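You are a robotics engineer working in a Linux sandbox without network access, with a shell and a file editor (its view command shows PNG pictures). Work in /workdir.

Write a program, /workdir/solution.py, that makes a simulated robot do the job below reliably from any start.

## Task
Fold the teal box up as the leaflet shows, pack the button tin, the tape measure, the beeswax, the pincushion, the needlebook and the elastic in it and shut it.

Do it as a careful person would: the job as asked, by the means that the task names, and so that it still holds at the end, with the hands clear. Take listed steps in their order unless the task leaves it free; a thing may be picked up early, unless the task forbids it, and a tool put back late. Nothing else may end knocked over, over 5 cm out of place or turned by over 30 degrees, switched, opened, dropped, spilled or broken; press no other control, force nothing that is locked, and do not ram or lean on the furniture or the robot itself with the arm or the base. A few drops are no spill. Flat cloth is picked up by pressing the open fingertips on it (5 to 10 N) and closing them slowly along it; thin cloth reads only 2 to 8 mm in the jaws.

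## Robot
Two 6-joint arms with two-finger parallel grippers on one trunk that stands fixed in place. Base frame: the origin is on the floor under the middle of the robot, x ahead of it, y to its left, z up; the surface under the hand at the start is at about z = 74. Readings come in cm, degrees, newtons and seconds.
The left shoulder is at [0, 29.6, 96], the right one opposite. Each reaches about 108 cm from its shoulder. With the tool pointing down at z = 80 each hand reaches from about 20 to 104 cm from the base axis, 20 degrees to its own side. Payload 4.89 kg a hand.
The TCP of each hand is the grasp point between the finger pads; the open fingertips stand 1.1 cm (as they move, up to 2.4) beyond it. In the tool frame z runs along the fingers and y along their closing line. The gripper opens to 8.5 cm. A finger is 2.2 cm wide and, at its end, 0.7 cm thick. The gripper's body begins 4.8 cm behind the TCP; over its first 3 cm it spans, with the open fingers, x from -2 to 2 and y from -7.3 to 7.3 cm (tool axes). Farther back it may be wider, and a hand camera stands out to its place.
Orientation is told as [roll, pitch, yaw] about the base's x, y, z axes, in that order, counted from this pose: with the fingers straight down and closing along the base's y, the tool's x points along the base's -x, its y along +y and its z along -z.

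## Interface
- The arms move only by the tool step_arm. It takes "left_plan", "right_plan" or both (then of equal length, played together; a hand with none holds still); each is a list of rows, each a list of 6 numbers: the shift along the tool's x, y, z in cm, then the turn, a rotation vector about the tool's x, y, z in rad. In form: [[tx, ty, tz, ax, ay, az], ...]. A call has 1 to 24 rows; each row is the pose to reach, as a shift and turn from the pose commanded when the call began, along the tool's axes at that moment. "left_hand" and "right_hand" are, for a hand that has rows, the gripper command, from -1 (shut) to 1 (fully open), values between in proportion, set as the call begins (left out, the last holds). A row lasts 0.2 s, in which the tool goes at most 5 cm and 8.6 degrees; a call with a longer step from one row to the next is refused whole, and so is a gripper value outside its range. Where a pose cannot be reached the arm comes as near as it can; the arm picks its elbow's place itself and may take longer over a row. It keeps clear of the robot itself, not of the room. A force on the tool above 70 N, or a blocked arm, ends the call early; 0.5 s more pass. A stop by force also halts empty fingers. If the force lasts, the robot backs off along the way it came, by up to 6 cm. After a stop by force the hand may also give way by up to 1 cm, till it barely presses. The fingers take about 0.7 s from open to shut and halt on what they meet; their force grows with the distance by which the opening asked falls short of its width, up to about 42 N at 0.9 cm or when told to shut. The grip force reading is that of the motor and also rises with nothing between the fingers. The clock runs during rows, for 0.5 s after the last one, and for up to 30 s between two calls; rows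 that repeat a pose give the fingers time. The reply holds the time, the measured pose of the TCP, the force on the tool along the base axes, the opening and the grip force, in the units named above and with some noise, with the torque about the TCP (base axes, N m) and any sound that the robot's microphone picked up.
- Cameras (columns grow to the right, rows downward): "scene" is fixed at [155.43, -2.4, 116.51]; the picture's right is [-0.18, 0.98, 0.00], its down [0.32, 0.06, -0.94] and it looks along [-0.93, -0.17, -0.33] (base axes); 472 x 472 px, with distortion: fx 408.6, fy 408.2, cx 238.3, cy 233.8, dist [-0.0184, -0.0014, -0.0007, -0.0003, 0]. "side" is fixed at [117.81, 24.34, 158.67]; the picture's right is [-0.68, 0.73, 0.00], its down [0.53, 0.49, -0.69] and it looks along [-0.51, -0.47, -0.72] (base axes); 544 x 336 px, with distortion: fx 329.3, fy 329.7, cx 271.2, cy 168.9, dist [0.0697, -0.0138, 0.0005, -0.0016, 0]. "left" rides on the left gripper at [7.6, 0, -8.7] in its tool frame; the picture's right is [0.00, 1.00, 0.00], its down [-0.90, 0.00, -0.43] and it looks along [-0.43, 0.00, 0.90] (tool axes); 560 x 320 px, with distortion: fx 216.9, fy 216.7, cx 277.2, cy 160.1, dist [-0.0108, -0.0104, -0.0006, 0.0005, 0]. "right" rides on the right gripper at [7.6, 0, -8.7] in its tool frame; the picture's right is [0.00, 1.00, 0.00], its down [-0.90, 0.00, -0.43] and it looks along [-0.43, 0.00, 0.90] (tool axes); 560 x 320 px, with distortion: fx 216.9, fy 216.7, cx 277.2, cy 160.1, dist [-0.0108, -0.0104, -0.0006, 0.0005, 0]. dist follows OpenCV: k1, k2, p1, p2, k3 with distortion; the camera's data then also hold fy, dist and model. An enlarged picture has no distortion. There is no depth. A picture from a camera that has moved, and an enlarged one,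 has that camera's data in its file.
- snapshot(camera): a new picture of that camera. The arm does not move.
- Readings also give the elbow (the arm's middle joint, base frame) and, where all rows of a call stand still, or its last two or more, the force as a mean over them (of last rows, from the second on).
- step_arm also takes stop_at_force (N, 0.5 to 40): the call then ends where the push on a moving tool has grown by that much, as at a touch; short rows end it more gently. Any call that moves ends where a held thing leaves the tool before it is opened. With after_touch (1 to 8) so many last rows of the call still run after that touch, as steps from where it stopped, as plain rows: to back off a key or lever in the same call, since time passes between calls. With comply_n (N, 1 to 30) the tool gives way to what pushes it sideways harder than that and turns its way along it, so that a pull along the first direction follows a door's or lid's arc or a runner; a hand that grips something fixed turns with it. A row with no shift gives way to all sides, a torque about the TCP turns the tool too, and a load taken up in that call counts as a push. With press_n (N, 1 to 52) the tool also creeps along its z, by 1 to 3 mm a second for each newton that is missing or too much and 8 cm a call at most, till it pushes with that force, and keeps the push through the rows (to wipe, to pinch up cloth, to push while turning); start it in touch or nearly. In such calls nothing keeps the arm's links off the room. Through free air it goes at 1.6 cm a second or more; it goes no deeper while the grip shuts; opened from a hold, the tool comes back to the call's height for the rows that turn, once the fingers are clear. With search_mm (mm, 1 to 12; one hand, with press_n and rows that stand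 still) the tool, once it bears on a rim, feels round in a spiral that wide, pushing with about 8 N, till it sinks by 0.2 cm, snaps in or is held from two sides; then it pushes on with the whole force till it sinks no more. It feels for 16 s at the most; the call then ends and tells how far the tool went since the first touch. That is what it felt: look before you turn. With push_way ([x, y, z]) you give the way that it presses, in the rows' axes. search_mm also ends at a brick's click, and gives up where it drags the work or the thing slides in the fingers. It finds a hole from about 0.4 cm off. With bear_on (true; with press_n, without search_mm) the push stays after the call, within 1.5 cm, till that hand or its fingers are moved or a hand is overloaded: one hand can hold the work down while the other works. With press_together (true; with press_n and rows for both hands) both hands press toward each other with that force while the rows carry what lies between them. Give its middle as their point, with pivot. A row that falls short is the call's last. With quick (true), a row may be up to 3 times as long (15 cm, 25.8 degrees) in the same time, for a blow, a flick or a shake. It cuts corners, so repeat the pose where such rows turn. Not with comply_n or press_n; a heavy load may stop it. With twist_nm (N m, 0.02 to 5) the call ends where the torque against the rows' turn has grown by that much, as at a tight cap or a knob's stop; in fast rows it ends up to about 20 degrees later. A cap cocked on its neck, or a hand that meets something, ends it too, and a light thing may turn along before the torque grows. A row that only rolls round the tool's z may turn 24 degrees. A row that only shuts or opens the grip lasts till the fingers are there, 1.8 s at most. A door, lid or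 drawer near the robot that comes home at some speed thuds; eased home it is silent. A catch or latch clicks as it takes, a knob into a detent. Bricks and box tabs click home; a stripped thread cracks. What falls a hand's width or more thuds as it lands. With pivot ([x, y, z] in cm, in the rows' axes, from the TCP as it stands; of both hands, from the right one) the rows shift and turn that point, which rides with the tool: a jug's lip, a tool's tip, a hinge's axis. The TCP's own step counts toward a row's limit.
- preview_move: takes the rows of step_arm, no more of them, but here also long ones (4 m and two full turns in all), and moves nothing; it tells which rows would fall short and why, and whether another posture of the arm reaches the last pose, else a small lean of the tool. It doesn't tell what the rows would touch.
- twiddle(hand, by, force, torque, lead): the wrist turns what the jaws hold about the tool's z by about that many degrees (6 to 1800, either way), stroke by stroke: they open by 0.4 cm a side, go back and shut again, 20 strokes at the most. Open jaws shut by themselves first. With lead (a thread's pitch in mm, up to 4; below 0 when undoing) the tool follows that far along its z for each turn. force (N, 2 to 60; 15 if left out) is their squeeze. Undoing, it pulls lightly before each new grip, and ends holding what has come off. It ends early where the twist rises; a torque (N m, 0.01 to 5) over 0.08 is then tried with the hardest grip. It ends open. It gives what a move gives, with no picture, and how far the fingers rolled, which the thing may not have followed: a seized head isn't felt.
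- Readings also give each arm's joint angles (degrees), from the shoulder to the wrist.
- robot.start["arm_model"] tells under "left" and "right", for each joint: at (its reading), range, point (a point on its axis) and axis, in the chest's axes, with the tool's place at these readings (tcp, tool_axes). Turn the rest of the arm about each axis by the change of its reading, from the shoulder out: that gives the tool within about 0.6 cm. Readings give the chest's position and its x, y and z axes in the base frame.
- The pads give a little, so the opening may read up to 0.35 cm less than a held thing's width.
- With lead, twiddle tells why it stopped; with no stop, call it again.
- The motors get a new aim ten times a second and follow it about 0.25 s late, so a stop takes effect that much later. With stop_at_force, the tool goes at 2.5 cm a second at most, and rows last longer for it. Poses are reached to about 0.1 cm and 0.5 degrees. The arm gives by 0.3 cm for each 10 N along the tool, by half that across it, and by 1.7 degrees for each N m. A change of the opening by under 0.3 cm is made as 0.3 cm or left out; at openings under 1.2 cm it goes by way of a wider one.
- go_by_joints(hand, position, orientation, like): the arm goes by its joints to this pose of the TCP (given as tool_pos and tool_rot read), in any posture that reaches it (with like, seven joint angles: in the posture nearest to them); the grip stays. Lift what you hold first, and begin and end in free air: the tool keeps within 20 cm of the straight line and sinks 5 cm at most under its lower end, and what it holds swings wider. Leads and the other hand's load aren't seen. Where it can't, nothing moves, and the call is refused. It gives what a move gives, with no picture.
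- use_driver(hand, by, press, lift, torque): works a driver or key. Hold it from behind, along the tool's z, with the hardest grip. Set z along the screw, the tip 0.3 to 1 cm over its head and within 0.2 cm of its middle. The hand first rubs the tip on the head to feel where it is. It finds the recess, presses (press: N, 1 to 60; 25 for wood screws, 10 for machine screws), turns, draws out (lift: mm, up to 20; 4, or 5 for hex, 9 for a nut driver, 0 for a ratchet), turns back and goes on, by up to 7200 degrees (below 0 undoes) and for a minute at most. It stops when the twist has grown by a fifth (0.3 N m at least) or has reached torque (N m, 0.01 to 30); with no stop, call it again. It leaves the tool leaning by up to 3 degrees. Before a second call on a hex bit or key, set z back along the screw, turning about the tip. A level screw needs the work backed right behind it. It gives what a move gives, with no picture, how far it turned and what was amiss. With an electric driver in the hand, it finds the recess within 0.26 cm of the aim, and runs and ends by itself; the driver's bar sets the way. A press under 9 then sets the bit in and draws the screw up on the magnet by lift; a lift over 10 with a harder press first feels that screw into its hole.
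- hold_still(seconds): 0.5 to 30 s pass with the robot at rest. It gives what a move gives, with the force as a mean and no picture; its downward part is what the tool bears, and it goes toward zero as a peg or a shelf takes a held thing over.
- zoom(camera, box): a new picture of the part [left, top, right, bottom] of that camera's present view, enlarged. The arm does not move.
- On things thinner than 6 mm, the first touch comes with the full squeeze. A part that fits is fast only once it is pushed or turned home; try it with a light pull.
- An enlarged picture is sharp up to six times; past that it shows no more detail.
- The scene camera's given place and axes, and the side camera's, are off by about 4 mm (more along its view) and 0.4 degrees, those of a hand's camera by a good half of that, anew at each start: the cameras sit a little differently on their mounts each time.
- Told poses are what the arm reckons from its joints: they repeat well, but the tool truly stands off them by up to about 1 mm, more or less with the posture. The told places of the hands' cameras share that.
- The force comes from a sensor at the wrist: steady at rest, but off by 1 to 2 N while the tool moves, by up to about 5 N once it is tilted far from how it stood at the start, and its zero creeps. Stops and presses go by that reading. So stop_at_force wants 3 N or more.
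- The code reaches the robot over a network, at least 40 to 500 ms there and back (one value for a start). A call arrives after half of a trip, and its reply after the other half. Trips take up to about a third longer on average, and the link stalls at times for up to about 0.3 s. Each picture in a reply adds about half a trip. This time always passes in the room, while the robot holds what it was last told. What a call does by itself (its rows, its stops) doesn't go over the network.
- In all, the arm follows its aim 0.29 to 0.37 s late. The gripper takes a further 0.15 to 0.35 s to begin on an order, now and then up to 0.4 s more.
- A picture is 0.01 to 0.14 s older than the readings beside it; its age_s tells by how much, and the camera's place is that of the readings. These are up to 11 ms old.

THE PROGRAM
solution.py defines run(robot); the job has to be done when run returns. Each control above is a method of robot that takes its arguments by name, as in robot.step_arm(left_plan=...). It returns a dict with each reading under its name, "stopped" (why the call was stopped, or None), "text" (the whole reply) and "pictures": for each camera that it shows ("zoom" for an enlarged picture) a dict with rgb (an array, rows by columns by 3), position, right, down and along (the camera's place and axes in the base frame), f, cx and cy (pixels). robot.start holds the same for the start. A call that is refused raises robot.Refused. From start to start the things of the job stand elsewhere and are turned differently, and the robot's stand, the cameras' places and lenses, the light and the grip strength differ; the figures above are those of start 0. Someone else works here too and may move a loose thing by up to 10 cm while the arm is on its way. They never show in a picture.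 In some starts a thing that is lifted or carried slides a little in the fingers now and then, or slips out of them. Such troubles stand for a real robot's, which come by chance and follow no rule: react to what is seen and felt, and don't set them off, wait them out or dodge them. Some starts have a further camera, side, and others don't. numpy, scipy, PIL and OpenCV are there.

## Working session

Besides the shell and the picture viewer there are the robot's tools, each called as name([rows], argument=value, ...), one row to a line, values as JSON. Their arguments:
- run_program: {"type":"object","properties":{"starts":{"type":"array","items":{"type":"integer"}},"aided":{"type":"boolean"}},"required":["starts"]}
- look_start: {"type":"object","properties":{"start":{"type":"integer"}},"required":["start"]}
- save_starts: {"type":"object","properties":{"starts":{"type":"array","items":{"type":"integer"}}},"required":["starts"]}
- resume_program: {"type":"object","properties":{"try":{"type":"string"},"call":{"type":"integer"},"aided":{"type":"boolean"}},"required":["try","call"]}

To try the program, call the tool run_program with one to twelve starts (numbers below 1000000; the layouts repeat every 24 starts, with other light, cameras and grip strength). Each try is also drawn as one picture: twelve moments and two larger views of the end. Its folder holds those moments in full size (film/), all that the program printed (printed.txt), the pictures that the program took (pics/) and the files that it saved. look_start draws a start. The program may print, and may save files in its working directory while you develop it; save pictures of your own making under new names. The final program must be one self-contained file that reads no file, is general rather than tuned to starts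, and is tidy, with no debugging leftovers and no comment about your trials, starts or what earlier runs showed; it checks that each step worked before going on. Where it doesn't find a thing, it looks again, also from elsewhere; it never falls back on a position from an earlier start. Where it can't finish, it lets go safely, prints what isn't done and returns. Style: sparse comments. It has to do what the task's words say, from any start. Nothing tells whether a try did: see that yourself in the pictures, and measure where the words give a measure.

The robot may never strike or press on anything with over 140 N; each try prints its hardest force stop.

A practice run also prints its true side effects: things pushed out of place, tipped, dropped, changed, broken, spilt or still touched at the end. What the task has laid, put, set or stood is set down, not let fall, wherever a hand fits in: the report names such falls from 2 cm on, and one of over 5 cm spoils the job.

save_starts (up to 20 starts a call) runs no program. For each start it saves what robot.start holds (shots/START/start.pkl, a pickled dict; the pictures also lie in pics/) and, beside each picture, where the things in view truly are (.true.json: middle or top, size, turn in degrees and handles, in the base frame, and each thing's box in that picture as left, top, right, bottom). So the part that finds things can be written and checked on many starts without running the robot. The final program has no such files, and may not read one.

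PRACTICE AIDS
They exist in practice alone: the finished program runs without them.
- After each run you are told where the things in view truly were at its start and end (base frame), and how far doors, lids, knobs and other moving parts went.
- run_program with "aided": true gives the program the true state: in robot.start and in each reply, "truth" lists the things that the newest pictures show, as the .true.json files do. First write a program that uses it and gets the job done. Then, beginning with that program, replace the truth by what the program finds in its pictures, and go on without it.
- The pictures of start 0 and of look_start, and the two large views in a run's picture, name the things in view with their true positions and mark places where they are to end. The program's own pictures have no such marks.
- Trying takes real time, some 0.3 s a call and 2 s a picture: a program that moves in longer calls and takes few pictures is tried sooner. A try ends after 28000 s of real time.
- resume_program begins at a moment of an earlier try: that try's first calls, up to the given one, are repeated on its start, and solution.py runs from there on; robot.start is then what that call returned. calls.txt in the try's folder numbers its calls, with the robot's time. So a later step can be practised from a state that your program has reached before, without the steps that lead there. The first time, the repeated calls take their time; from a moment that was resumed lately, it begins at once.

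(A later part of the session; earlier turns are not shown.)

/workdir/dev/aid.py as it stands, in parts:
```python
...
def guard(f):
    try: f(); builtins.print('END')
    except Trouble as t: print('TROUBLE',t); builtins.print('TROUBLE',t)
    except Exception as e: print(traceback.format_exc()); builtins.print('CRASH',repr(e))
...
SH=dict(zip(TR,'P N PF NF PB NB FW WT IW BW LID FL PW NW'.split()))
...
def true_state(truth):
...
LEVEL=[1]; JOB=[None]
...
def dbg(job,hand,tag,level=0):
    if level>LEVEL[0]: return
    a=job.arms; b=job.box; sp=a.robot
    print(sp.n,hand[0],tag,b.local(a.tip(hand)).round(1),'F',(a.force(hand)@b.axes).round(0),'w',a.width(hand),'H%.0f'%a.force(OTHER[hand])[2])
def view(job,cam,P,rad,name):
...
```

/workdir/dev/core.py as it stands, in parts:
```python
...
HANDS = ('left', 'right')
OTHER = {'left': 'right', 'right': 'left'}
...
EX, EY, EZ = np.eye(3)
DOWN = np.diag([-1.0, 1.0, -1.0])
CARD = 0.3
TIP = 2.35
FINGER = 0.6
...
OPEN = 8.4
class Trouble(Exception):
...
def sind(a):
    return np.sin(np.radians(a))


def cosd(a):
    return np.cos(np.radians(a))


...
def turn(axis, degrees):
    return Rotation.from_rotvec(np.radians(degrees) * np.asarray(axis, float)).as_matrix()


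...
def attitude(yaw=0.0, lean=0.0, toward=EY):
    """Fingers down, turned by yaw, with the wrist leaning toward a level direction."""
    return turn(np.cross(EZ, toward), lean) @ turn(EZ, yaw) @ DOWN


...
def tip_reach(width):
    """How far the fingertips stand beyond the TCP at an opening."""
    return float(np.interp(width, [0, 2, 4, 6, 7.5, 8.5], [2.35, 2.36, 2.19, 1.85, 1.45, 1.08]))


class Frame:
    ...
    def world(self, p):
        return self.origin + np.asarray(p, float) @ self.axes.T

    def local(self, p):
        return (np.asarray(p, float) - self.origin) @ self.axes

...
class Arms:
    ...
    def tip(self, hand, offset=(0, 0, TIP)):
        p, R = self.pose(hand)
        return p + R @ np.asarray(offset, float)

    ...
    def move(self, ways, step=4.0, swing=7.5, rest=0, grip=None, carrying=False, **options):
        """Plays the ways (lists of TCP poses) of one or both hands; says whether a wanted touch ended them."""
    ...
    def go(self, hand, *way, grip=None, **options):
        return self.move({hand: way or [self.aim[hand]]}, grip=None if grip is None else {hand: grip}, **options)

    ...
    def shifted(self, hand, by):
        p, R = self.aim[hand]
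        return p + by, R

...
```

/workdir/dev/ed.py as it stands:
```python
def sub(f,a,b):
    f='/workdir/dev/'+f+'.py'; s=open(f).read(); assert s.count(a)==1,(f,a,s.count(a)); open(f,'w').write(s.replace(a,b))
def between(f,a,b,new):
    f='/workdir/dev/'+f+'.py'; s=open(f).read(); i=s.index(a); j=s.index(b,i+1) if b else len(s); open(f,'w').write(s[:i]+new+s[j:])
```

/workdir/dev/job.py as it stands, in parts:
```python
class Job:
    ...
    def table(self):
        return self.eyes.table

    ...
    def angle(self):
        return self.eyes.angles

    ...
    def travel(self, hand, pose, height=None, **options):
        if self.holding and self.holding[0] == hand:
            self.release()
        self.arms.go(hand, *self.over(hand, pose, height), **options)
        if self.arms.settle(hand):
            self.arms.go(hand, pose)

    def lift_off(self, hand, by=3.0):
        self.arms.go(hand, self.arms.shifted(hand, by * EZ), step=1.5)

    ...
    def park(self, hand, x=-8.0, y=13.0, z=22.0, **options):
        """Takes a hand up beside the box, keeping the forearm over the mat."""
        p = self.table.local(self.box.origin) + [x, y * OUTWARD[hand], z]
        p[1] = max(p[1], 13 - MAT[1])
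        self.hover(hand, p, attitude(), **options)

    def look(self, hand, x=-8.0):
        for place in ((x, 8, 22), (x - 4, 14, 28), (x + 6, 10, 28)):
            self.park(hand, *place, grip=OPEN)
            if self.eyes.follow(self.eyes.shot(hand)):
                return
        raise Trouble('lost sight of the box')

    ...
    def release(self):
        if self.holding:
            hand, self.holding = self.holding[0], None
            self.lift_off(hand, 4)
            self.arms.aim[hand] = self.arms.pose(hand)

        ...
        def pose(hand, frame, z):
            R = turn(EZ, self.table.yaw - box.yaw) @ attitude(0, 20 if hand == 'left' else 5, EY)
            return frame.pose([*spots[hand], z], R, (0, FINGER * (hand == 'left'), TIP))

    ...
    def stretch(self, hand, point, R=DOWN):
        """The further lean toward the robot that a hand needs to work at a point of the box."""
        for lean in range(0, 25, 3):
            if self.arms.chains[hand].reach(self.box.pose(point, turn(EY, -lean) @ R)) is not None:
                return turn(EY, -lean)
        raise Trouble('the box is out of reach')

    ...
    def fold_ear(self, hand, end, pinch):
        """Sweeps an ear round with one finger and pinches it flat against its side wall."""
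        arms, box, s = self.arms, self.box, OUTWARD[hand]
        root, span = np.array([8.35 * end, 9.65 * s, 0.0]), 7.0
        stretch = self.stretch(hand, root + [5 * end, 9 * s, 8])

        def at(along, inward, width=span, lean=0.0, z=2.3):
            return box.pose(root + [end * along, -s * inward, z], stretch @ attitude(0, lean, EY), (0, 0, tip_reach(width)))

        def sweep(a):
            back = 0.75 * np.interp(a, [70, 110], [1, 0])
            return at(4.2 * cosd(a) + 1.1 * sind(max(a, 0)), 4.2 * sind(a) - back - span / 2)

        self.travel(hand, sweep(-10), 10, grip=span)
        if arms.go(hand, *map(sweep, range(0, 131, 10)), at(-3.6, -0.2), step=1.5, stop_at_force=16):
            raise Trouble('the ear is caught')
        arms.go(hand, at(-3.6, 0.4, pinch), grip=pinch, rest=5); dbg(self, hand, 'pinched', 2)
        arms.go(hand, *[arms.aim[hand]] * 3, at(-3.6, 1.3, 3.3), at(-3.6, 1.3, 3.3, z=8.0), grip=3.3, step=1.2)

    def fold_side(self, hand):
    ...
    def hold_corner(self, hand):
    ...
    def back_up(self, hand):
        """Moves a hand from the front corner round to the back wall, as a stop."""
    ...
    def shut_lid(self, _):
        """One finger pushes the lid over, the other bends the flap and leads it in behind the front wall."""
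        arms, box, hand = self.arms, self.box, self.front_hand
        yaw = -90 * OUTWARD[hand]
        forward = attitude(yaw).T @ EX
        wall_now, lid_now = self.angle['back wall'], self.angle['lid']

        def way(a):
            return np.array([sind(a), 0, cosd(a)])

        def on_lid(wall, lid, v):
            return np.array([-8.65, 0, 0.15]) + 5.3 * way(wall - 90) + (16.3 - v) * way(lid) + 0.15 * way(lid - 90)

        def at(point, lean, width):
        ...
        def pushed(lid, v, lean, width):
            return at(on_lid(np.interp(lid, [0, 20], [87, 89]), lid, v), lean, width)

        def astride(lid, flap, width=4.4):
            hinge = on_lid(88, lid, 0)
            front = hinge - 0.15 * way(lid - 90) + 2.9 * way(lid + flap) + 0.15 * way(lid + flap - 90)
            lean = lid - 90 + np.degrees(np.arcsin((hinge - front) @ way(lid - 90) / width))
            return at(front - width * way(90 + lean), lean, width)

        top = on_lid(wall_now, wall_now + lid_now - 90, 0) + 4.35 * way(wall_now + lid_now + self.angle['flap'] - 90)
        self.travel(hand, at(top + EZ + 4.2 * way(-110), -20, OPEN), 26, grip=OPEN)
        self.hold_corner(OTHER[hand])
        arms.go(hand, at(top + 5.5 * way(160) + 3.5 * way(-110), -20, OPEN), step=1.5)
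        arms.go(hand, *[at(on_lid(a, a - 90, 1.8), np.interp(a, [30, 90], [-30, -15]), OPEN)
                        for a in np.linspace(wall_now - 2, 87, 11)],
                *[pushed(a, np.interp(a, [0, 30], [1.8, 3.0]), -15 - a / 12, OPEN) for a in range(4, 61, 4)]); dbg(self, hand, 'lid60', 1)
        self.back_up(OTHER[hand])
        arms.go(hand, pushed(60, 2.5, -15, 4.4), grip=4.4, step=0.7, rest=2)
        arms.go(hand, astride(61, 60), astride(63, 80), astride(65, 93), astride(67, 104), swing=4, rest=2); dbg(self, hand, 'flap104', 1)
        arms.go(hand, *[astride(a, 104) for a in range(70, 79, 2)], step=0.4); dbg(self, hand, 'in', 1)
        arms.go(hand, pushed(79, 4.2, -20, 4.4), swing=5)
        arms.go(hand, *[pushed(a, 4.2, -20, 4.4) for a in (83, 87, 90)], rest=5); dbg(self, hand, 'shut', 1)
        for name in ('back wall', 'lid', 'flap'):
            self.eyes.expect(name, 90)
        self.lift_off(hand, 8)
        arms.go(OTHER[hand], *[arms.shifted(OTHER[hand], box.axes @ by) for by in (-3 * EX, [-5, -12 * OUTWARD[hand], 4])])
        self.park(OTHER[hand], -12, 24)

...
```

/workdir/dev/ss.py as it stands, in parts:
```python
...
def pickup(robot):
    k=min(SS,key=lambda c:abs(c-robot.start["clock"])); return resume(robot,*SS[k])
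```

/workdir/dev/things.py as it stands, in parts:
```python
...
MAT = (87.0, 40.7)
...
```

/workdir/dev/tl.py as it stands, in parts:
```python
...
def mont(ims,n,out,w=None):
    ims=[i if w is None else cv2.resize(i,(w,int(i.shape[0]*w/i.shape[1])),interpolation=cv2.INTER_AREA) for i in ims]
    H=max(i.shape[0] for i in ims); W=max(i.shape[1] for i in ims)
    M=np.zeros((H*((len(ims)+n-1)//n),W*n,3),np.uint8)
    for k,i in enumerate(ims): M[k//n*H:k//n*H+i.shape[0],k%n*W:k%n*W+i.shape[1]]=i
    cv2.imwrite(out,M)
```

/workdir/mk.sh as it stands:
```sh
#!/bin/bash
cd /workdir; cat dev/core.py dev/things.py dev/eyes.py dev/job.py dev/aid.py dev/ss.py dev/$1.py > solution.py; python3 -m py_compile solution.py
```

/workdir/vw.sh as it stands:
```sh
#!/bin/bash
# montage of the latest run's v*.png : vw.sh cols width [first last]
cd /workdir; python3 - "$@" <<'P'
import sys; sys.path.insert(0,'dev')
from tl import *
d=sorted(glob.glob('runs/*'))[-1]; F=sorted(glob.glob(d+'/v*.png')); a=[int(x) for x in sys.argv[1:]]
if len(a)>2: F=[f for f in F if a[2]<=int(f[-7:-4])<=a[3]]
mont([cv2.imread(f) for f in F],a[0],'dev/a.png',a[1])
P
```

View /workdir/dev/a.png

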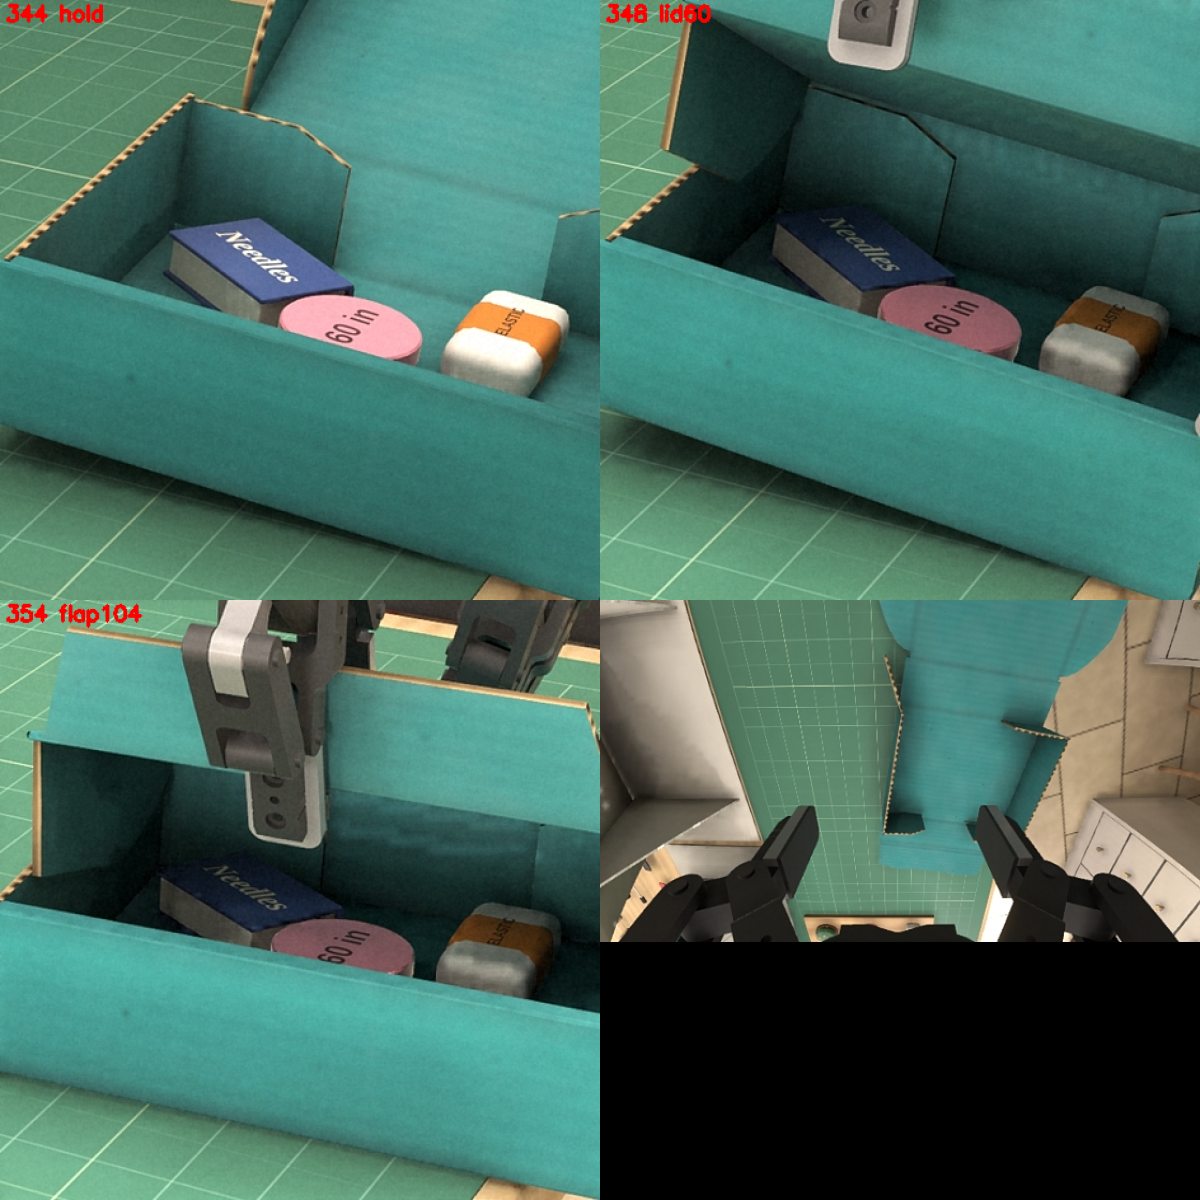

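```bash
cd /workdir
cd dev; python3 - <<'P'
from ed import *
between('job',"        stretch = self.stretch(hand, root + [5 * end, 9 * s, 8])","        arms.go(hand, at(-3.6, 0.4, pinch)",'''
        def at(along, inward, width=span, z=2.3):
            point = root + [end * along, -s * inward, z]
            return box.pose(point, self.stretch(hand, point + 4 * EZ) @ DOWN, (0, 0, tip_reach(width)))

        def sweep(a):
            # The finger rises as it goes, which carries the ear's tip over the slots in the floor.
            back = 0.75 * np.interp(a, [70, 110], [1, 0])
            return at(4.2 * cosd(a) + 1.1 * sind(a), 4.2 * sind(a) - back - span / 2, z=np.interp(a, [40, 110], [2.8, 3.8]))

        self.travel(hand, sweep(0), 10, grip=span)
        if arms.go(hand, *map(sweep, range(10, 131, 10)), at(-3.6, -0.2, z=3.2), step=1.5, stop_at_force=12):
            raise Trouble('the ear is caught')
''')
sub('job','for lean in range(0, 25, 3):','for lean in range(0, 25, 2):')
between('job',"        top = on_lid(wall_now","        self.back_up(OTHER[hand])",'''        def behind(t, back=0.0, up=0.0):
            # Only the fingertip goes behind the lid at first, so that the flap stays out of the fingers' links.
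            wall, lid = np.interp(t, [0, 1], [wall_now - 2, 87]), np.interp(t, [0, 1], [lid_now - 2, max(lid_now, -3)])
            lean = np.interp(lid, [-60, 0], [-32, -15])
            point = on_lid(wall, lid, np.interp(lid, [-60, -20], [0.4, 1.8]))
            return at(point + up * way(lean) - back * way(lean + 90), lean, OPEN)

        self.travel(hand, behind(0, 2.5, 6), 26, grip=OPEN)
        self.hold_corner(OTHER[hand])
        arms.go(hand, behind(0, 2.5), step=1.5); dbg(self, hand, 'near', 2)
        arms.go(hand, *map(behind, np.linspace(0, 1, 11)),
                *[pushed(a, np.interp(a, [0, 30], [1.8, 3.0]), -15 - a / 12, OPEN) for a in range(4, 61, 4) if a > lid_now]); dbg(self, hand, 'lid60', 1)
''')
sub('job',"wall_now, lid_now = self.angle['back wall'], self.angle['lid']","wall_now, lid_now = self.angle['back wall'], self.angle['back wall'] + self.angle['lid'] - 90")
sub('job',"astride(67, 104), swing=4","astride(67, 108), swing=4")
sub('job',"astride(a, 104) for a","astride(a, 108) for a")
P
cat > x6.py <<'E'
_dbg=dbg
def dbg2(job,hand,tag,level=0):
    r=view(job,'scene',job.box.world([-2,0,11]),17,tag); b,a=true_state(r['truth'])
    _dbg(job,hand,tag+' '+' '.join('%s=%.0f'%(SH[k],v) for k,v in a.items() if SH[k] in ('BW','LID','FL','PW','NW'))+(' box%s'%job.box.local(b.origin)[:2].round(2) if b else ''))
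def run(robot):
    job=pickup(robot); LEVEL[0]=2; arms=job.arms
    def where(tag,hand):
        r=view(job,'scene',job.box.world([0,0,2]),16,tag); b,a=true_state(r['truth']); _dbg(job,hand,tag+' box%s %.1f'%(job.box.local(b.origin)[:2],b.yaw-job.box.yaw)); return b
    def A():
        job.fold_side('right'); job.release(); job.park('right',-20)
        for R,off,d,dy in ((attitude(0,20,EY),(0,FINGER,TIP),.35,1),(attitude(0,20,EY),(0,FINGER,TIP),.35,-1),(attitude(0,6,EY),(0,FINGER,TIP),.35,1),(attitude(0,6,EY),(0,FINGER,TIP),.6,-1),(attitude(-90,15,EY)@turn(EX,4),(1.1,0,TIP),.4,1),(attitude(-90,15,EY)@turn(EX,4),(1.1,0,TIP),.4,-1)):
            box=job.box; job.travel('left',box.pose([3,-1,1.2],R,off),grip=0)
            arms.go('left',box.pose([3,-1,CARD-d],R,off),step=.5); _dbg(job,'left','down')
            arms.go('left',box.pose([3,-1+2*dy,CARD-d],R,off),step=.3); b=where('drag %d'%dy,'left'); job.lift_off('left'); job.eyes.box=Frame(np.r_[b.origin[:2],box.origin[2]],b.yaw)
    def B():
        globals()['dbg']=dbg2
        job.shut_lid(0); job.look('right')
    guard(A if job.arms.robot.n<100 else B)
E
for s in 0 17; do python3 fake.py $s | grep -i 'time\|trouble\|ear<\|lid\|unreachable [1-9]'; done; cd ..; ./mk.sh x6
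```

```text
time 586 calls 226
fold_panel<crease_lid                         leaflet 3.6 arms 3.4 elbow 99 unreachable 0
fold_panel<flap<crease_lid                    leaflet 31.3 arms 2.1 elbow 99 unreachable 0
shut_lid                                      leaflet 17.3 arms 3.4 elbow 58 unreachable 0
lift_off<shut_lid                             leaflet 17.4 arms 3.5 elbow 99 unreachable 0
time 594 calls 227
travel<start_ear<turn_in                      leaflet 9.5 arms 5.4 elbow 10 unreachable 0
fold_panel<crease_lid                         leaflet 7.7 arms 3.4 elbow 99 unreachable 0
fold_panel<flap<crease_lid                    leaflet 32.0 arms 2.1 elbow 99 unreachable 0
travel<hold_corner<shut_lid                   leaflet 3.5 arms 15.1 elbow 30 unreachable 0
hold_corner<shut_lid                          leaflet 3.2 arms 15.1 elbow 40 unreachable 0
shut_lid                                      leaflet 10.5 arms 3.4 elbow 99 unreachable 0
lift_off<shut_lid                             leaflet 32.4 arms 3.7 elbow 99 unreachable 0
```

resume_program(try="048_start17", call=84, aided=true)

```text
start 17: the program ran to its end; ended at 312 s after 53 calls; force stops 0; side effects: none; picture: runs/051_start17/film.png
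truly, at the start (base frame, cm): teal box middle [60.7, 26.5, 74.3], turned 103.0 degrees; button tin middle [101.1, 43.2, 75.9], turned -135.0 degrees; teal box inside top [60.5, 26.5, 74.4], turned 103.0 degrees; tape measure middle [88.4, 43.2, 75.8], turned -135.0 degrees; beeswax middle [88.4, 55.9, 75.8], turned -135.0 degrees; pincushion middle [94.7, 36.8, 75.9], turned -135.0 degrees; needlebook middle [94.8, 49.5, 75.8], turned -131.0 degrees; elastic middle [82.0, 49.5, 75.8], turned -138.0 degrees; teal box left lid wing middle [41.4, 10.4, 74.3], turned to 0.0 degrees (shut 90.0, open 0.0); teal box left back ear middle [52.6, 12.0, 74.3], turned to 0.0 degrees (shut 90.0, open 0.0); teal box right side middle [57.9, 38.5, 74.3], turned to 0.0 degrees (shut 90.0, open 0.0); teal box right back ear middle [46.9, 35.9, 74.3], turned to 0.0 degrees (shut 90.0, open 0.0); teal box lid middle [39.2, 21.5, 74.3], turned to -0.0 degrees (shut 90.0, open 0.0); teal box back wall middle [49.7, 23.9, 74.3], turned to -0.0 degrees (shut 90.0, open 0.0); teal box right front ear middle [68.8, 41.1, 74.3], turned to -0.0 degrees (shut 90.0, open 0.0); teal box left side middle [63.5, 14.6, 74.3], turned to -0.0 degrees (shut 90.0, open 0.0)
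truly, at the end (base frame, cm): teal box middle [53.5, 28.2, 74.3], turned 133.0 degrees; button tin middle [101.1, 43.2, 75.9], turned -135.0 degrees; teal box inside top [53.3, 28.1, 74.4], turned 133.0 degrees; tape measure middle [88.4, 43.2, 75.8], turned -135.0 degrees; beeswax middle [88.4, 55.9, 75.8], turned -135.0 degrees; pincushion middle [94.7, 36.8, 75.9], turned -135.0 degrees; needlebook middle [94.8, 49.5, 75.8], turned -131.0 degrees; elastic middle [82.0, 49.5, 75.8], turned -138.0 degrees; teal box left front ear middle [64.3, 28.8, 77.1], turned to 90.0 degrees (shut 90.0, open 0.0); teal box left side middle [60.2, 21.0, 76.9], turned to 85.6 degrees (shut 90.0, open 0.0); teal box front wall middle [61.8, 35.9, 74.3], turned to 0.0 degrees (shut 90.0, open 0.0); teal box right front ear middle [55.0, 38.9, 77.0], turned to 89.5 degrees (shut 90.0, open 0.0); teal box right side middle [46.8, 35.4, 76.9], turned to 87.9 degrees (shut 90.0, open 0.0); teal box wall top middle [64.0, 38.0, 74.3], turned to 0.0 degrees (shut 90.0, open 0.0); teal box left back ear middle [52.1, 17.5, 77.1], turned to 90.3 degrees (shut 90.0, open 0.0); teal box right back ear middle [42.7, 27.5, 77.0], turned to 88.8 degrees (shut 90.0, open 0.0)
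truly, parts that move: teal box left lid wing turns from 90 (shut) to 0 (open) degrees: 0 at the start, 0 to 0.1 on the way, 0.1 at the end; teal box left back ear turns from 90 (shut) to 0 (open) degrees: 0 at the start, -25.3 to 169 on the way, 90.3 at the end; teal box right side turns from 90 (shut) to 0 (open) degrees: 0 at the start, 0 to 88.1 on the way, 87.9 at the end; teal box right back ear turns from 90 (shut) to 0 (open) degrees: 0 at the start, 0 to 89 on the way, 88.8 at the end; teal box lid turns from 90 (shut) to 0 (open) degrees: -0 at the start, -0 to -0 on the way, -0 at the end; teal box back wall turns from 90 (shut) to 0 (open) degrees: -0 at the start, -0 to -0 on the way, 0 at the end; teal box right front ear turns from 90 (shut) to 0 (open) degrees: -0 at the start, -0 to 89.7 on the way, 89.5 at the end; teal box left side turns from 90 (shut) to 0 (open) degrees: -0 at the start, -0 to 87 on the way, 85.6 at the end
END
```

resume_program(try="048_start10", call=336, aided=true)

```text
start 10: the program ran to its end; ended at 799 s after 29 calls; force stops 0; side effects: kit box flap is still touched; picture: runs/052_start10/film.png
truly, at the start (base frame, cm): teal box middle [63.1, -15.2, 74.3], turned 66.0 degrees; button tin middle [102.0, -31.0, 75.9], turned 180.0 degrees; teal box inside top [63.0, -15.1, 74.4], turned 66.0 degrees; tape measure middle [93.0, -22.0, 75.8], turned 180.0 degrees; beeswax middle [102.0, -13.0, 75.8], turned 180.0 degrees; pincushion middle [93.0, -31.0, 75.9], turned 180.0 degrees; needlebook middle [102.0, -22.1, 75.8], turned -176.0 degrees; elastic middle [93.0, -13.0, 75.8], turned 177.0 degrees; helicopter leaflet middle [48.0, -48.9, 87.3], turned 0.0 degrees; lower rotor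 middle [62.5, -62.3, 74.7], turned 0.0 degrees; teal box right lid wing middle [47.1, 4.1, 74.3], turned to 0.0 degrees (shut 90.0, open 0.0); teal box right back ear middle [57.8, 0.6, 74.3], turned to 0.0 degrees (shut 90.0, open 0.0); helicopter frame middle [56.5, -68.5, 75.8], turned 0.0 degrees; teal box left front ear middle [68.5, -31.0, 74.3], turned to -0.0 degrees (shut 90.0, open 0.0); box leaflet middle [91.0, -47.1, 87.3], turned 180.0 degrees; teal box right side middle [68.1, -3.9, 74.3], turned to 0.0 degrees (shut 90.0, open 0.0)
truly, at the end (base frame, cm): teal box middle [59.6, -4.6, 74.3], turned 92.0 degrees; button tin middle [63.3, -11.0, 75.4], turned 179.0 degrees; teal box inside top [59.4, -4.7, 74.4], turned 92.0 degrees; tape measure middle [58.6, -5.6, 75.3], turned 178.0 degrees; beeswax middle [63.2, 1.4, 75.3], turned -141.0 degrees; pincushion middle [63.8, -4.6, 75.4], turned -104.0 degrees; needlebook middle [55.6, -9.9, 75.3], turned 56.0 degrees; elastic middle [55.2, -1.3, 75.3], turned -179.0 degrees; teal box lid flap middle [52.9, -4.9, 95.7], turned to -51.4 degrees (shut 90.0, open 0.0); teal box left lid wing middle [53.4, -14.1, 85.8], turned to 90.5 degrees (shut 90.0, open 0.0); teal box lid middle [51.0, -5.0, 86.2], turned to 56.1 degrees (shut 90.0, open 0.0); teal box right lid wing middle [52.6, 4.0, 85.8], turned to 96.0 degrees (shut 90.0, open 0.0); teal box left back ear middle [51.5, -11.7, 76.9], turned to 89.4 degrees (shut 90.0, open 0.0); teal box left side middle [60.0, -14.3, 76.9], turned to 90.8 degrees (shut 90.0, open 0.0); teal box back wall middle [49.4, -5.1, 76.5], turned to 55.8 degrees (shut 90.0, open 0.0); teal box right back ear middle [50.9, 1.7, 77.0], turned to 88.2 degrees (shut 90.0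, open 0.0)
truly, parts that move: teal box right lid wing turns from 90 (shut) to 0 (open) degrees: 0 at the start, 0 to 96.2 on the way, 96 at the end; teal box right back ear turns from 90 (shut) to 0 (open) degrees: 0 at the start, 0 to 90 on the way, 88.2 at the end; teal box left front ear turns from 90 (shut) to 0 (open) degrees: -0 at the start, -0 to -0 on the way, -0 at the end; teal box right side turns from 90 (shut) to 0 (open) degrees: 0 at the start, 0 to 89.4 on the way, 89.4 at the end; teal box wall top turns from 90 (shut) to 0 (open) degrees: 91.5 at the start, 91.5 to 91.8 on the way, 91.8 at the end; teal box left side turns from 90 (shut) to 0 (open) degrees: 90.8 at the start, 90.8 to 90.8 on the way, 90.8 at the end; teal box inner wall turns from 90 (shut) to 0 (open) degrees: 87.8 at the start, 87.5 to 87.8 on the way, 87.5 at the end; teal box front wall turns from 90 (shut) to 0 (open) degrees: 89.5 at the start, 89.4 to 89.5 on the way, 89.5 at the end
END
```

```bash
cd /workdir; for d in $(ls runs | tail -2); do echo == $d; cut -c1-200 runs/$d/log.txt; done
```

```text
== 051_start17
88 r turned [11.1 -7.8  2.1] F [-0. -2. -0.] w 0.79 H32
92 r pinched [ 4.8 -9.3  2.3] F [-1. -1.  0.] w 1.49 H31
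97 r turned [-10.9  -7.8   2. ] F [-0. -1. -1.] w 0.77 H31
101 r pinched [-4.7 -9.3  2.2] F [-0. -1.  1.] w 1.39 H31
104 t255  0.00 [36.3 -9.4] -2.8 P=87 PF=92 PB=89 N=87 NF=88 NB=92 
108 l down [ 2.9 -1.6  0.4] F [-1.  2.  7.] w 0.0 H-1
111 l drag 1 box[0.12 1.83] 1.0 [3.1 0.3 0.4] F [ 0. -2.  8.] w 0.0 H-0
114 l down [ 2.9 -1.6  0.4] F [-0.  2.  8.] w 0.0 H-1
116 l drag -1 box[ 0.05 -1.72] -0.7 [ 2.9 -3.5  0.4] F [0. 4. 6.] w 0.0 H-1
119 l down [ 3.  -1.6  0.3] F [-1.  2.  8.] w 0.0 H-1
121 l drag 1 box[0.01 1.52] 0.7 [3.  0.2 0.4] F [-0. -2.  7.] w 0.0 H-1
124 l down [ 3.  -1.6  0.3] F [-2.  3. 13.] w 0.0 H-1
126 l drag -1 box[ 0.15 -1.64] 0.0 [ 3.  -3.5  0.3] F [-1.  8. 16.] w 0.0 H-0
129 l down [ 2.9 -2.   0.6] F [-1.  2. 11.] w 0.0 H-1
131 l drag 1 box[0.14 1.42] 0.4 [ 3.  -0.3  0.6] F [-0. -3. 10.] w 0.0 H-0
134 l down [ 3.  -2.1  0.6] F [-1.  3. 11.] w 0.0 H0
136 l drag -1 box[ 0.1  -1.56] -0.3 [ 3.1 -4.   0.6] F [-0.  6. 10.] w 0.0 H0
== 052_start10
344 l hold LID=-1 FL=49 PW=96 NW=90 box[-0.12  0.59] [ 8.5 10.6  5.1] F [-2.  9. 18.] w 0.0 H-0
346 r near LID=-1 FL=49 PW=96 NW=90 box[-0.18  0.68] [-25.1   0.   10.4] F [-1. -1.  0.] w 8.4 H22
349 r lid60 LID=63 FL=-56 PW=96 NW=90 box[-0.28  0.79] [ 6.9 -0.1 12.6] F [-3. -3.  3.] w 8.51 H22
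355 r flap104 BW=89 LID=74 FL=-57 box[0.23 0.81] [ 4.5 -0.1  9.5] F [ 3. -0.  2.] w 4.44 H1
357 r in BW=89 LID=85 FL=-58 box[0.24 0.88] [5.  0.  6.8] F [ 2. -0.  1.] w 4.44 H1
360 r shut BW=88 LID=93 FL=-107 box[0.27 0.84] [ 5.5 -0.   6.1] F [ 1. -1.  2.] w 4.44 H1
365 t799  0.07 [38.2 -6.4] 2.5 FW=90 WT=90 IW=90 BW=62(56) LID=51(56) FL=91(-51) P=90 PF=90 PB=90 PW=100(96) N=90 NF=90 NB=90 NW=93 ERR [-0.59  0.11] -0.3
```

```bash
cd /workdir; ls shots/10/pics; cd dev; python3 - <<'P'
from ed import *
between('job',"        front, back, y = (10","        def pose(hand, frame, z)",'''        front, back, y = (10, -17, 5) if self.angle['left side'] < 20 else (3, -22, -1)
        spots = {self.front_hand: [front, y], OTHER[self.front_hand]: [back, y]}
        spots['right'][1] = np.clip(19 - MAT[1] - self.table.local(box.world([spots['right'][0], 0, 0]))[1], -abs(y), abs(y))

''')
between('job',"        arms.move({h: [pose(h, box, CARD - 0.35)]","        arms.move({h: [arms.shifted(h, 3 * EZ)]",'''        arms.move({h: [pose(h, box, CARD - 0.4)] for h in HANDS}, step=0.5); dbg(self, 'left', 'slide', 2); dbg(self, 'right', 'slide', 2)
        frames = [Frame(box.origin + shift * t, box.yaw + by * t) for t in np.linspace(0, 1.04, 16)]
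        ways = {h: [pose(h, f, CARD - 0.4) for f in frames] for h in HANDS}
        for way in ways.values():
            # The card lags a little behind the fingers.
            last = way[-1][0] - way[-3][0]
            way.append((way[-1][0] + 0.4 * last / max(np.linalg.norm(last), 0.08), way[-1][1]))
        arms.move(ways, rest=1)
''')
P
cat > x6.py <<'E'
_go=Arms.go
def run(robot):
    job=pickup(robot); LEVEL[0]=2; arms=job.arms
    def see(tag):
        cam='side' if 'side' in robot.start.get('pictures',{}) or SIDE else 'scene'
        r=view(job,cam,job.box.local(arms.tip('right'))*0+job.box.world(job.box.local(arms.tip('right'))),8,tag); b,a=true_state(r['truth'])
        dbg(job,'right',tag+' '+' '.join('%s=%.0f'%(SH[k],v) for k,v in a.items() if SH[k] in ('BW','LID','FL')))
    def go(s,hand,*way,**k):
        if len(way)>20:
            for i in range(0,len(way),3): _go(s,hand,*way[i:i+3],**k); see(str(i))
            raise Trouble('enough')
        return _go(s,hand,*way,**k)
    Arms.go=go
    guard(lambda:job.shut_lid(0))
E
echo "SIDE=$(ls ../shots/10/pics | grep -c side)" >> x6.py; cd ..; ./mk.sh x6
```

```text
000_left.json
000_left.png
000_left.true.json
000_right.json
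000_right.png
000_right.true.json
000_scene.json
000_scene.png
000_scene.true.json
000_side.json
000_side.png
000_side.true.json
```

resume_program(try="048_start10", call=336, aided=true)

```text
start 10: the program ran to its end; ended at 774 s after 26 calls; force stops 0; side effects: kit box front is still touched; kit box roll is still touched; kit box lid is still touched; kit box flap is still touched; kit box right side is still touched; picture: runs/053_start10/film.png
truly, at the start (base frame, cm): teal box middle [63.1, -15.2, 74.3], turned 66.0 degrees; button tin middle [102.0, -31.0, 75.9], turned 180.0 degrees; teal box inside top [63.0, -15.1, 74.4], turned 66.0 degrees; tape measure middle [93.0, -22.0, 75.8], turned 180.0 degrees; beeswax middle [102.0, -13.0, 75.8], turned 180.0 degrees; pincushion middle [93.0, -31.0, 75.9], turned 180.0 degrees; needlebook middle [102.0, -22.1, 75.8], turned -176.0 degrees; elastic middle [93.0, -13.0, 75.8], turned 177.0 degrees; helicopter leaflet middle [48.0, -48.9, 87.3], turned 0.0 degrees; lower rotor middle [62.5, -62.3, 74.7], turned 0.0 degrees; teal box right lid wing middle [47.1, 4.1, 74.3], turned to 0.0 degrees (shut 90.0, open 0.0); teal box right back ear middle [57.8, 0.6, 74.3], turned to 0.0 degrees (shut 90.0, open 0.0); helicopter frame middle [56.5, -68.5, 75.8], turned 0.0 degrees; teal box left front ear middle [68.5, -31.0, 74.3], turned to -0.0 degrees (shut 90.0, open 0.0); box leaflet middle [91.0, -47.1, 87.3], turned 180.0 degrees; teal box right side middle [68.1, -3.9, 74.3], turned to 0.0 degrees (shut 90.0, open 0.0)
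truly, at the end (base frame, cm): teal box middle [58.6, -5.1, 75.1], turned 92.0 degrees; button tin middle [62.5, -11.3, 77.0], turned 180.0 degrees; teal box inside top [58.5, -5.1, 75.3], turned 92.0 degrees; tape measure middle [57.9, -5.9, 76.2], turned 178.0 degrees; beeswax middle [62.3, 0.9, 75.4], turned -142.0 degrees; pincushion middle [62.9, -4.9, 76.3], turned -104.0 degrees; needlebook middle [54.8, -10.2, 76.7], turned 56.0 degrees; elastic middle [54.3, -1.7, 75.7], turned -179.0 degrees; teal box lid flap middle [64.8, -3.1, 90.0], turned to -52.8 degrees (shut 90.0, open 0.0); teal box right lid wing middle [58.1, 4.7, 81.4], turned to 96.2 degrees (shut 90.0, open 0.0); teal box wall top middle [67.0, -4.1, 80.3], turned to 92.0 degrees (shut 90.0, open 0.0); teal box lid middle [57.3, -4.1, 84.1], turned to 62.0 degrees (shut 90.0, open 0.0); teal box right side middle [58.2, 4.8, 76.6], turned to 89.4 degrees (shut 90.0, open 0.0); teal box front wall middle [67.3, -4.4, 77.7], turned to 89.5 degrees (shut 90.0, open 0.0); teal box inner wall middle [66.6, -4.5, 77.7], turned to 87.2 degrees (shut 90.0, open 0.0); teal box left lid wing middle [58.9, -13.4, 83.6], turned to 90.5 degrees (shut 90.0, open 0.0)
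truly, parts that move: teal box right lid wing turns from 90 (shut) to 0 (open) degrees: 0 at the start, 0 to 96.2 on the way, 96.2 at the end; teal box right back ear turns from 90 (shut) to 0 (open) degrees: 0 at the start, 0 to 89 on the way, 89 at the end; teal box left front ear turns from 90 (shut) to 0 (open) degrees: -0 at the start, -0 to -0 on the way, -0 at the end; teal box right side turns from 90 (shut) to 0 (open) degrees: 0 at the start, 0 to 89.4 on the way, 89.4 at the end; teal box wall top turns from 90 (shut) to 0 (open) degrees: 91.5 at the start, 91.5 to 92 on the way, 92 at the end; teal box left side turns from 90 (shut) to 0 (open) degrees: 90.8 at the start, 90.8 to 90.8 on the way, 90.8 at the end; teal box inner wall turns from 90 (shut) to 0 (open) degrees: 87.8 at the start, 87.2 to 87.8 on the way, 87.2 at the end; teal box front wall turns from 90 (shut) to 0 (open) degrees: 89.5 at the start, 89.5 to 89.5 on the way, 89.5 at the end
TROUBLE enough
```

```bash
cd /workdir; for d in $(ls runs | tail -1); do echo == $d; cut -c1-200 runs/$d/log.txt; done; ./vw.sh 3 450
```

```text
== 053_start10
342 l hold [ 8.5 10.6  5.2] F [-1. 10. 19.] w 0.0 H-0
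343 r near [-25.1   0.   10.4] F [-0. -1. -0.] w 8.4 H22
346 r 0 LID=1 FL=49 [-20.2  -0.   14.7] F [-1. -1. -1.] w 8.4 H22
348 r 3 LID=5 FL=40 [-15.2   0.   18.1] F [-4. -2.  5.] w 8.51 H22
350 r 6 LID=6 FL=26 [-9.6  0.  20.1] F [-5. -3. 11.] w 8.51 H21
352 r 9 LID=34 FL=-7 [-3.6  0.  20.2] F [-1. -3.  7.] w 8.47 H22
354 r 12 LID=48 FL=-27 [-0.8 -0.  19.1] F [-1. -1.  4.] w 8.45 H21
356 r 15 LID=45 FL=-6 [ 1.7 -0.  17.5] F [-1. -1.  0.] w 8.45 H21
358 r 18 LID=45 FL=-5 [ 4.  0. 16.] F [-1. -1.  1.] w 8.4 H21
360 r 21 LID=54 FL=-29 [ 6.  -0.  14.1] F [-3. -3.  2.] w 8.47 H21
362 r 24 LID=62 FL=-53 [ 7.  -0.1 12.8] F [-3. -3.  3.] w 8.51 H22
TROUBLE enough
```

View /workdir/dev/a.png

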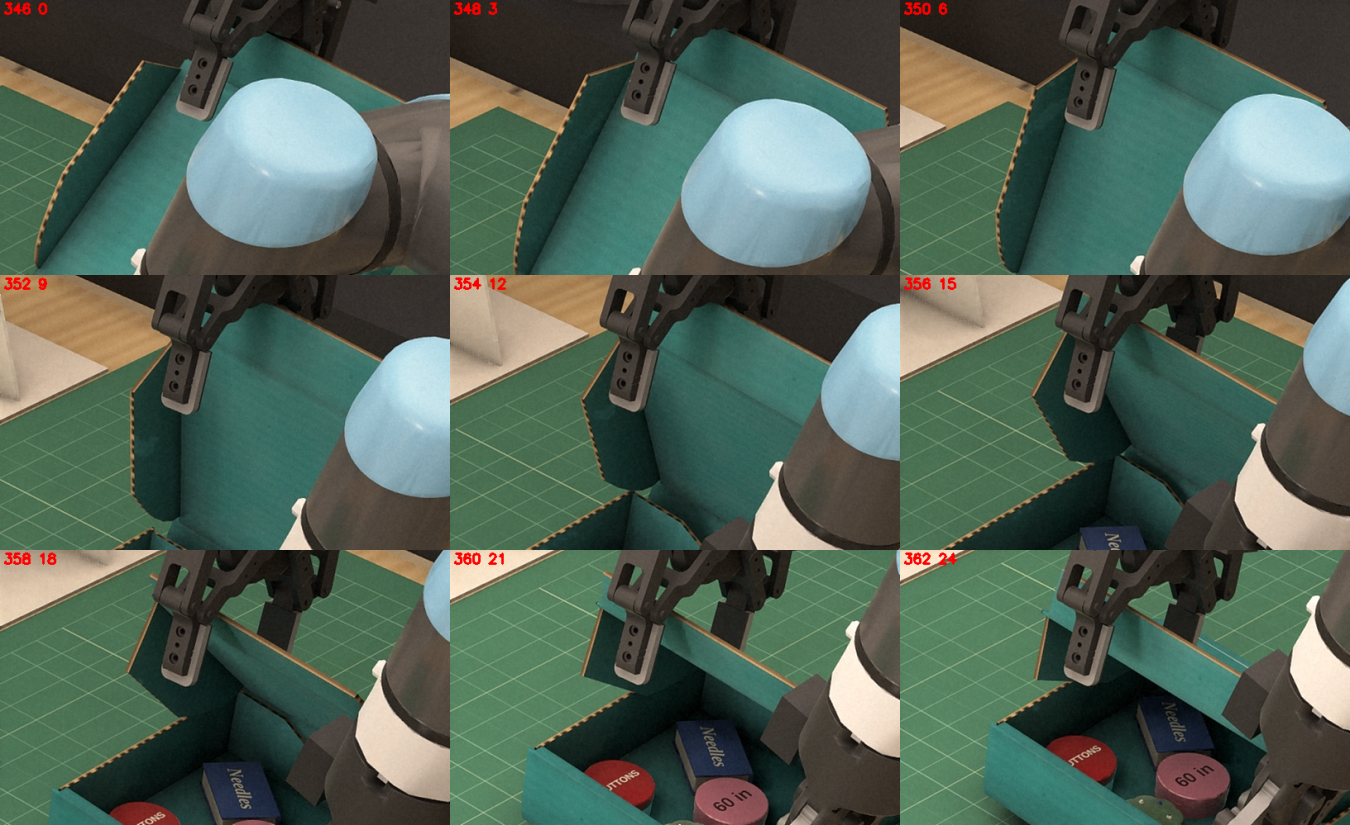

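```bash
cd /workdir
sed -n '/^206/,/^225/p;/^260/,/^296/p' runs/048_start1/log.txt | cut -c1-150; echo; sed -n '/^264/,/^293/p' runs/048_start7/log.txt | cut -c1-150; python3 - <<'P'
import sys; sys.path.insert(0,'dev')
from tl import *
F=['runs/048_start1/L279.png','runs/048_start1/L296.png','runs/048_start7/L293.png','runs/048_start7/L356.png']
mont([cv2.imread(f) for f in F],2,'dev/a.png',560)
P
```

```text
206 things  bu96
206 t534  0.00 [36.1 -9.3] 2.3 P=86(91) PW=94 N=99(91) NB=87(91) ERR [ 0.12 -0.74] -0.4
208 things  ta93 be70 pi84 ne95
pack the tape measure: it is not where it was
212 things  ta93 be65 pi83 ne95
214 r ground 74.91 yaw -208 lean 18 span 6.8 [ 38.2 -17.9   0.5] F [-0.  0.  1.] w 6.88 H0
215 things  ta95 be63[0.4 0.9 0. ] pi90 ne89
217 r gripped gf 21 [ 38.1 -17.9   1.2] F [-0.  0. -0.] w 4.52 H0
219 r above [-0.7 -0.3  6.9] F [-0. -0. -1.] w 4.52 H0
221 r set 0.06 [-0.6 -0.3  0.7] F [0. 0. 0.] w 4.52 H0
225 things  bu95 ta92
260 things  bu96 ta90 be85 pi79
260 t657  0.00 [36.1 -9.2] 2.4 WT=78(93) N=98(91) NB=84(91) ERR [ 0.14 -0.62] -0.3
262 things  ne96
pack the needlebook: it is not where it was
266 things  ne96
268 r ground 74.91 yaw -196 lean 41 span 6.9 [ 45.5 -16.5   1. ] F [-0. -0.  1.] w 6.96 H0
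269 things  ne93
271 r gripped gf 21 [ 45.2 -16.4   1.7] F [-1. -0.  2.] w 3.88 H0
273 r above [-4.2 -5.4  7.2] F [ 1. -0. -1.] w 3.88 H-0
275 r set 1.63 [-4.2 -5.4  2.8] F [ 1. -1.  1.] w 3.84 H0
279 things  bu96 ta88 be85 pi79 ne83
279 t697  0.00 [36.1 -9.2] 2.4 WT=75(93) N=98(91) NB=84(91) ERR [ 0.15 -0.62] -0.3
282 things  el88
284 r ground 74.93 yaw -181 lean 18 span 5.2 [36.2 -6.9  0.8] F [-0.  0.  1.] w 5.24 H-0
285 things  el90
287 r gripped gf 16 [36.1 -7.   1.4] F [-0. -0. -0.] w 2.92 H-0
289 r above [-4.   4.1  7. ] F [-0.  0. -0.] w 2.92 H-0
291 r set 0.06 [-4.   4.1  0.9] F [0. 0. 1.] w 2.92 H-0
296 things  bu95 ta86 be85 pi79 ne82 el90

264 things  bu96
264 t608  0.00 [38.8 -8.3] 2.3 WT=81(91) 
267 things  ta95 be75 pi86 ne94
269 r ground 74.95 yaw -185 lean 18 span 6.8 [ 32.9 -17.1   0.5] F [ 1. -0.  1.] w 6.84 H-0
270 things  ta94 pi93
272 r gripped gf 17 [ 32.6 -17.1   1.2] F [ 1. -0.  0.] w 4.56 H0
 ! 274 stopped in row 5 (right hand): the held thing left the tool']
pack the tape measure: stopped in row 5 (right hand): the held thing left the tool; the commanded pose is now the measured one
278 things  ta96 be69[0.7 0.2 0. ] ne95[ 0.7 -0.2 -1. ] el86
280 things  ta97 pi89 el89
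282 r ground 74.18 yaw -181 lean 18 span 6.8 [ 24.8 -12.3  -0.2] F [ 1. -1.  2.] w 6.8 H0
283 things  ta97
285 r gripped gf 18 [ 24.7 -12.4   0.4] F [ 1. -0.  1.] w 4.56 H0
287 r above [-0.7 -0.4  6.9] F [1. 0. 1.] w 4.56 H0
289 r set 0.04 [-0.7 -0.4  0.7] F [ 1. -0.  1.] w 4.56 H0
293 things  bu96 ta95
```

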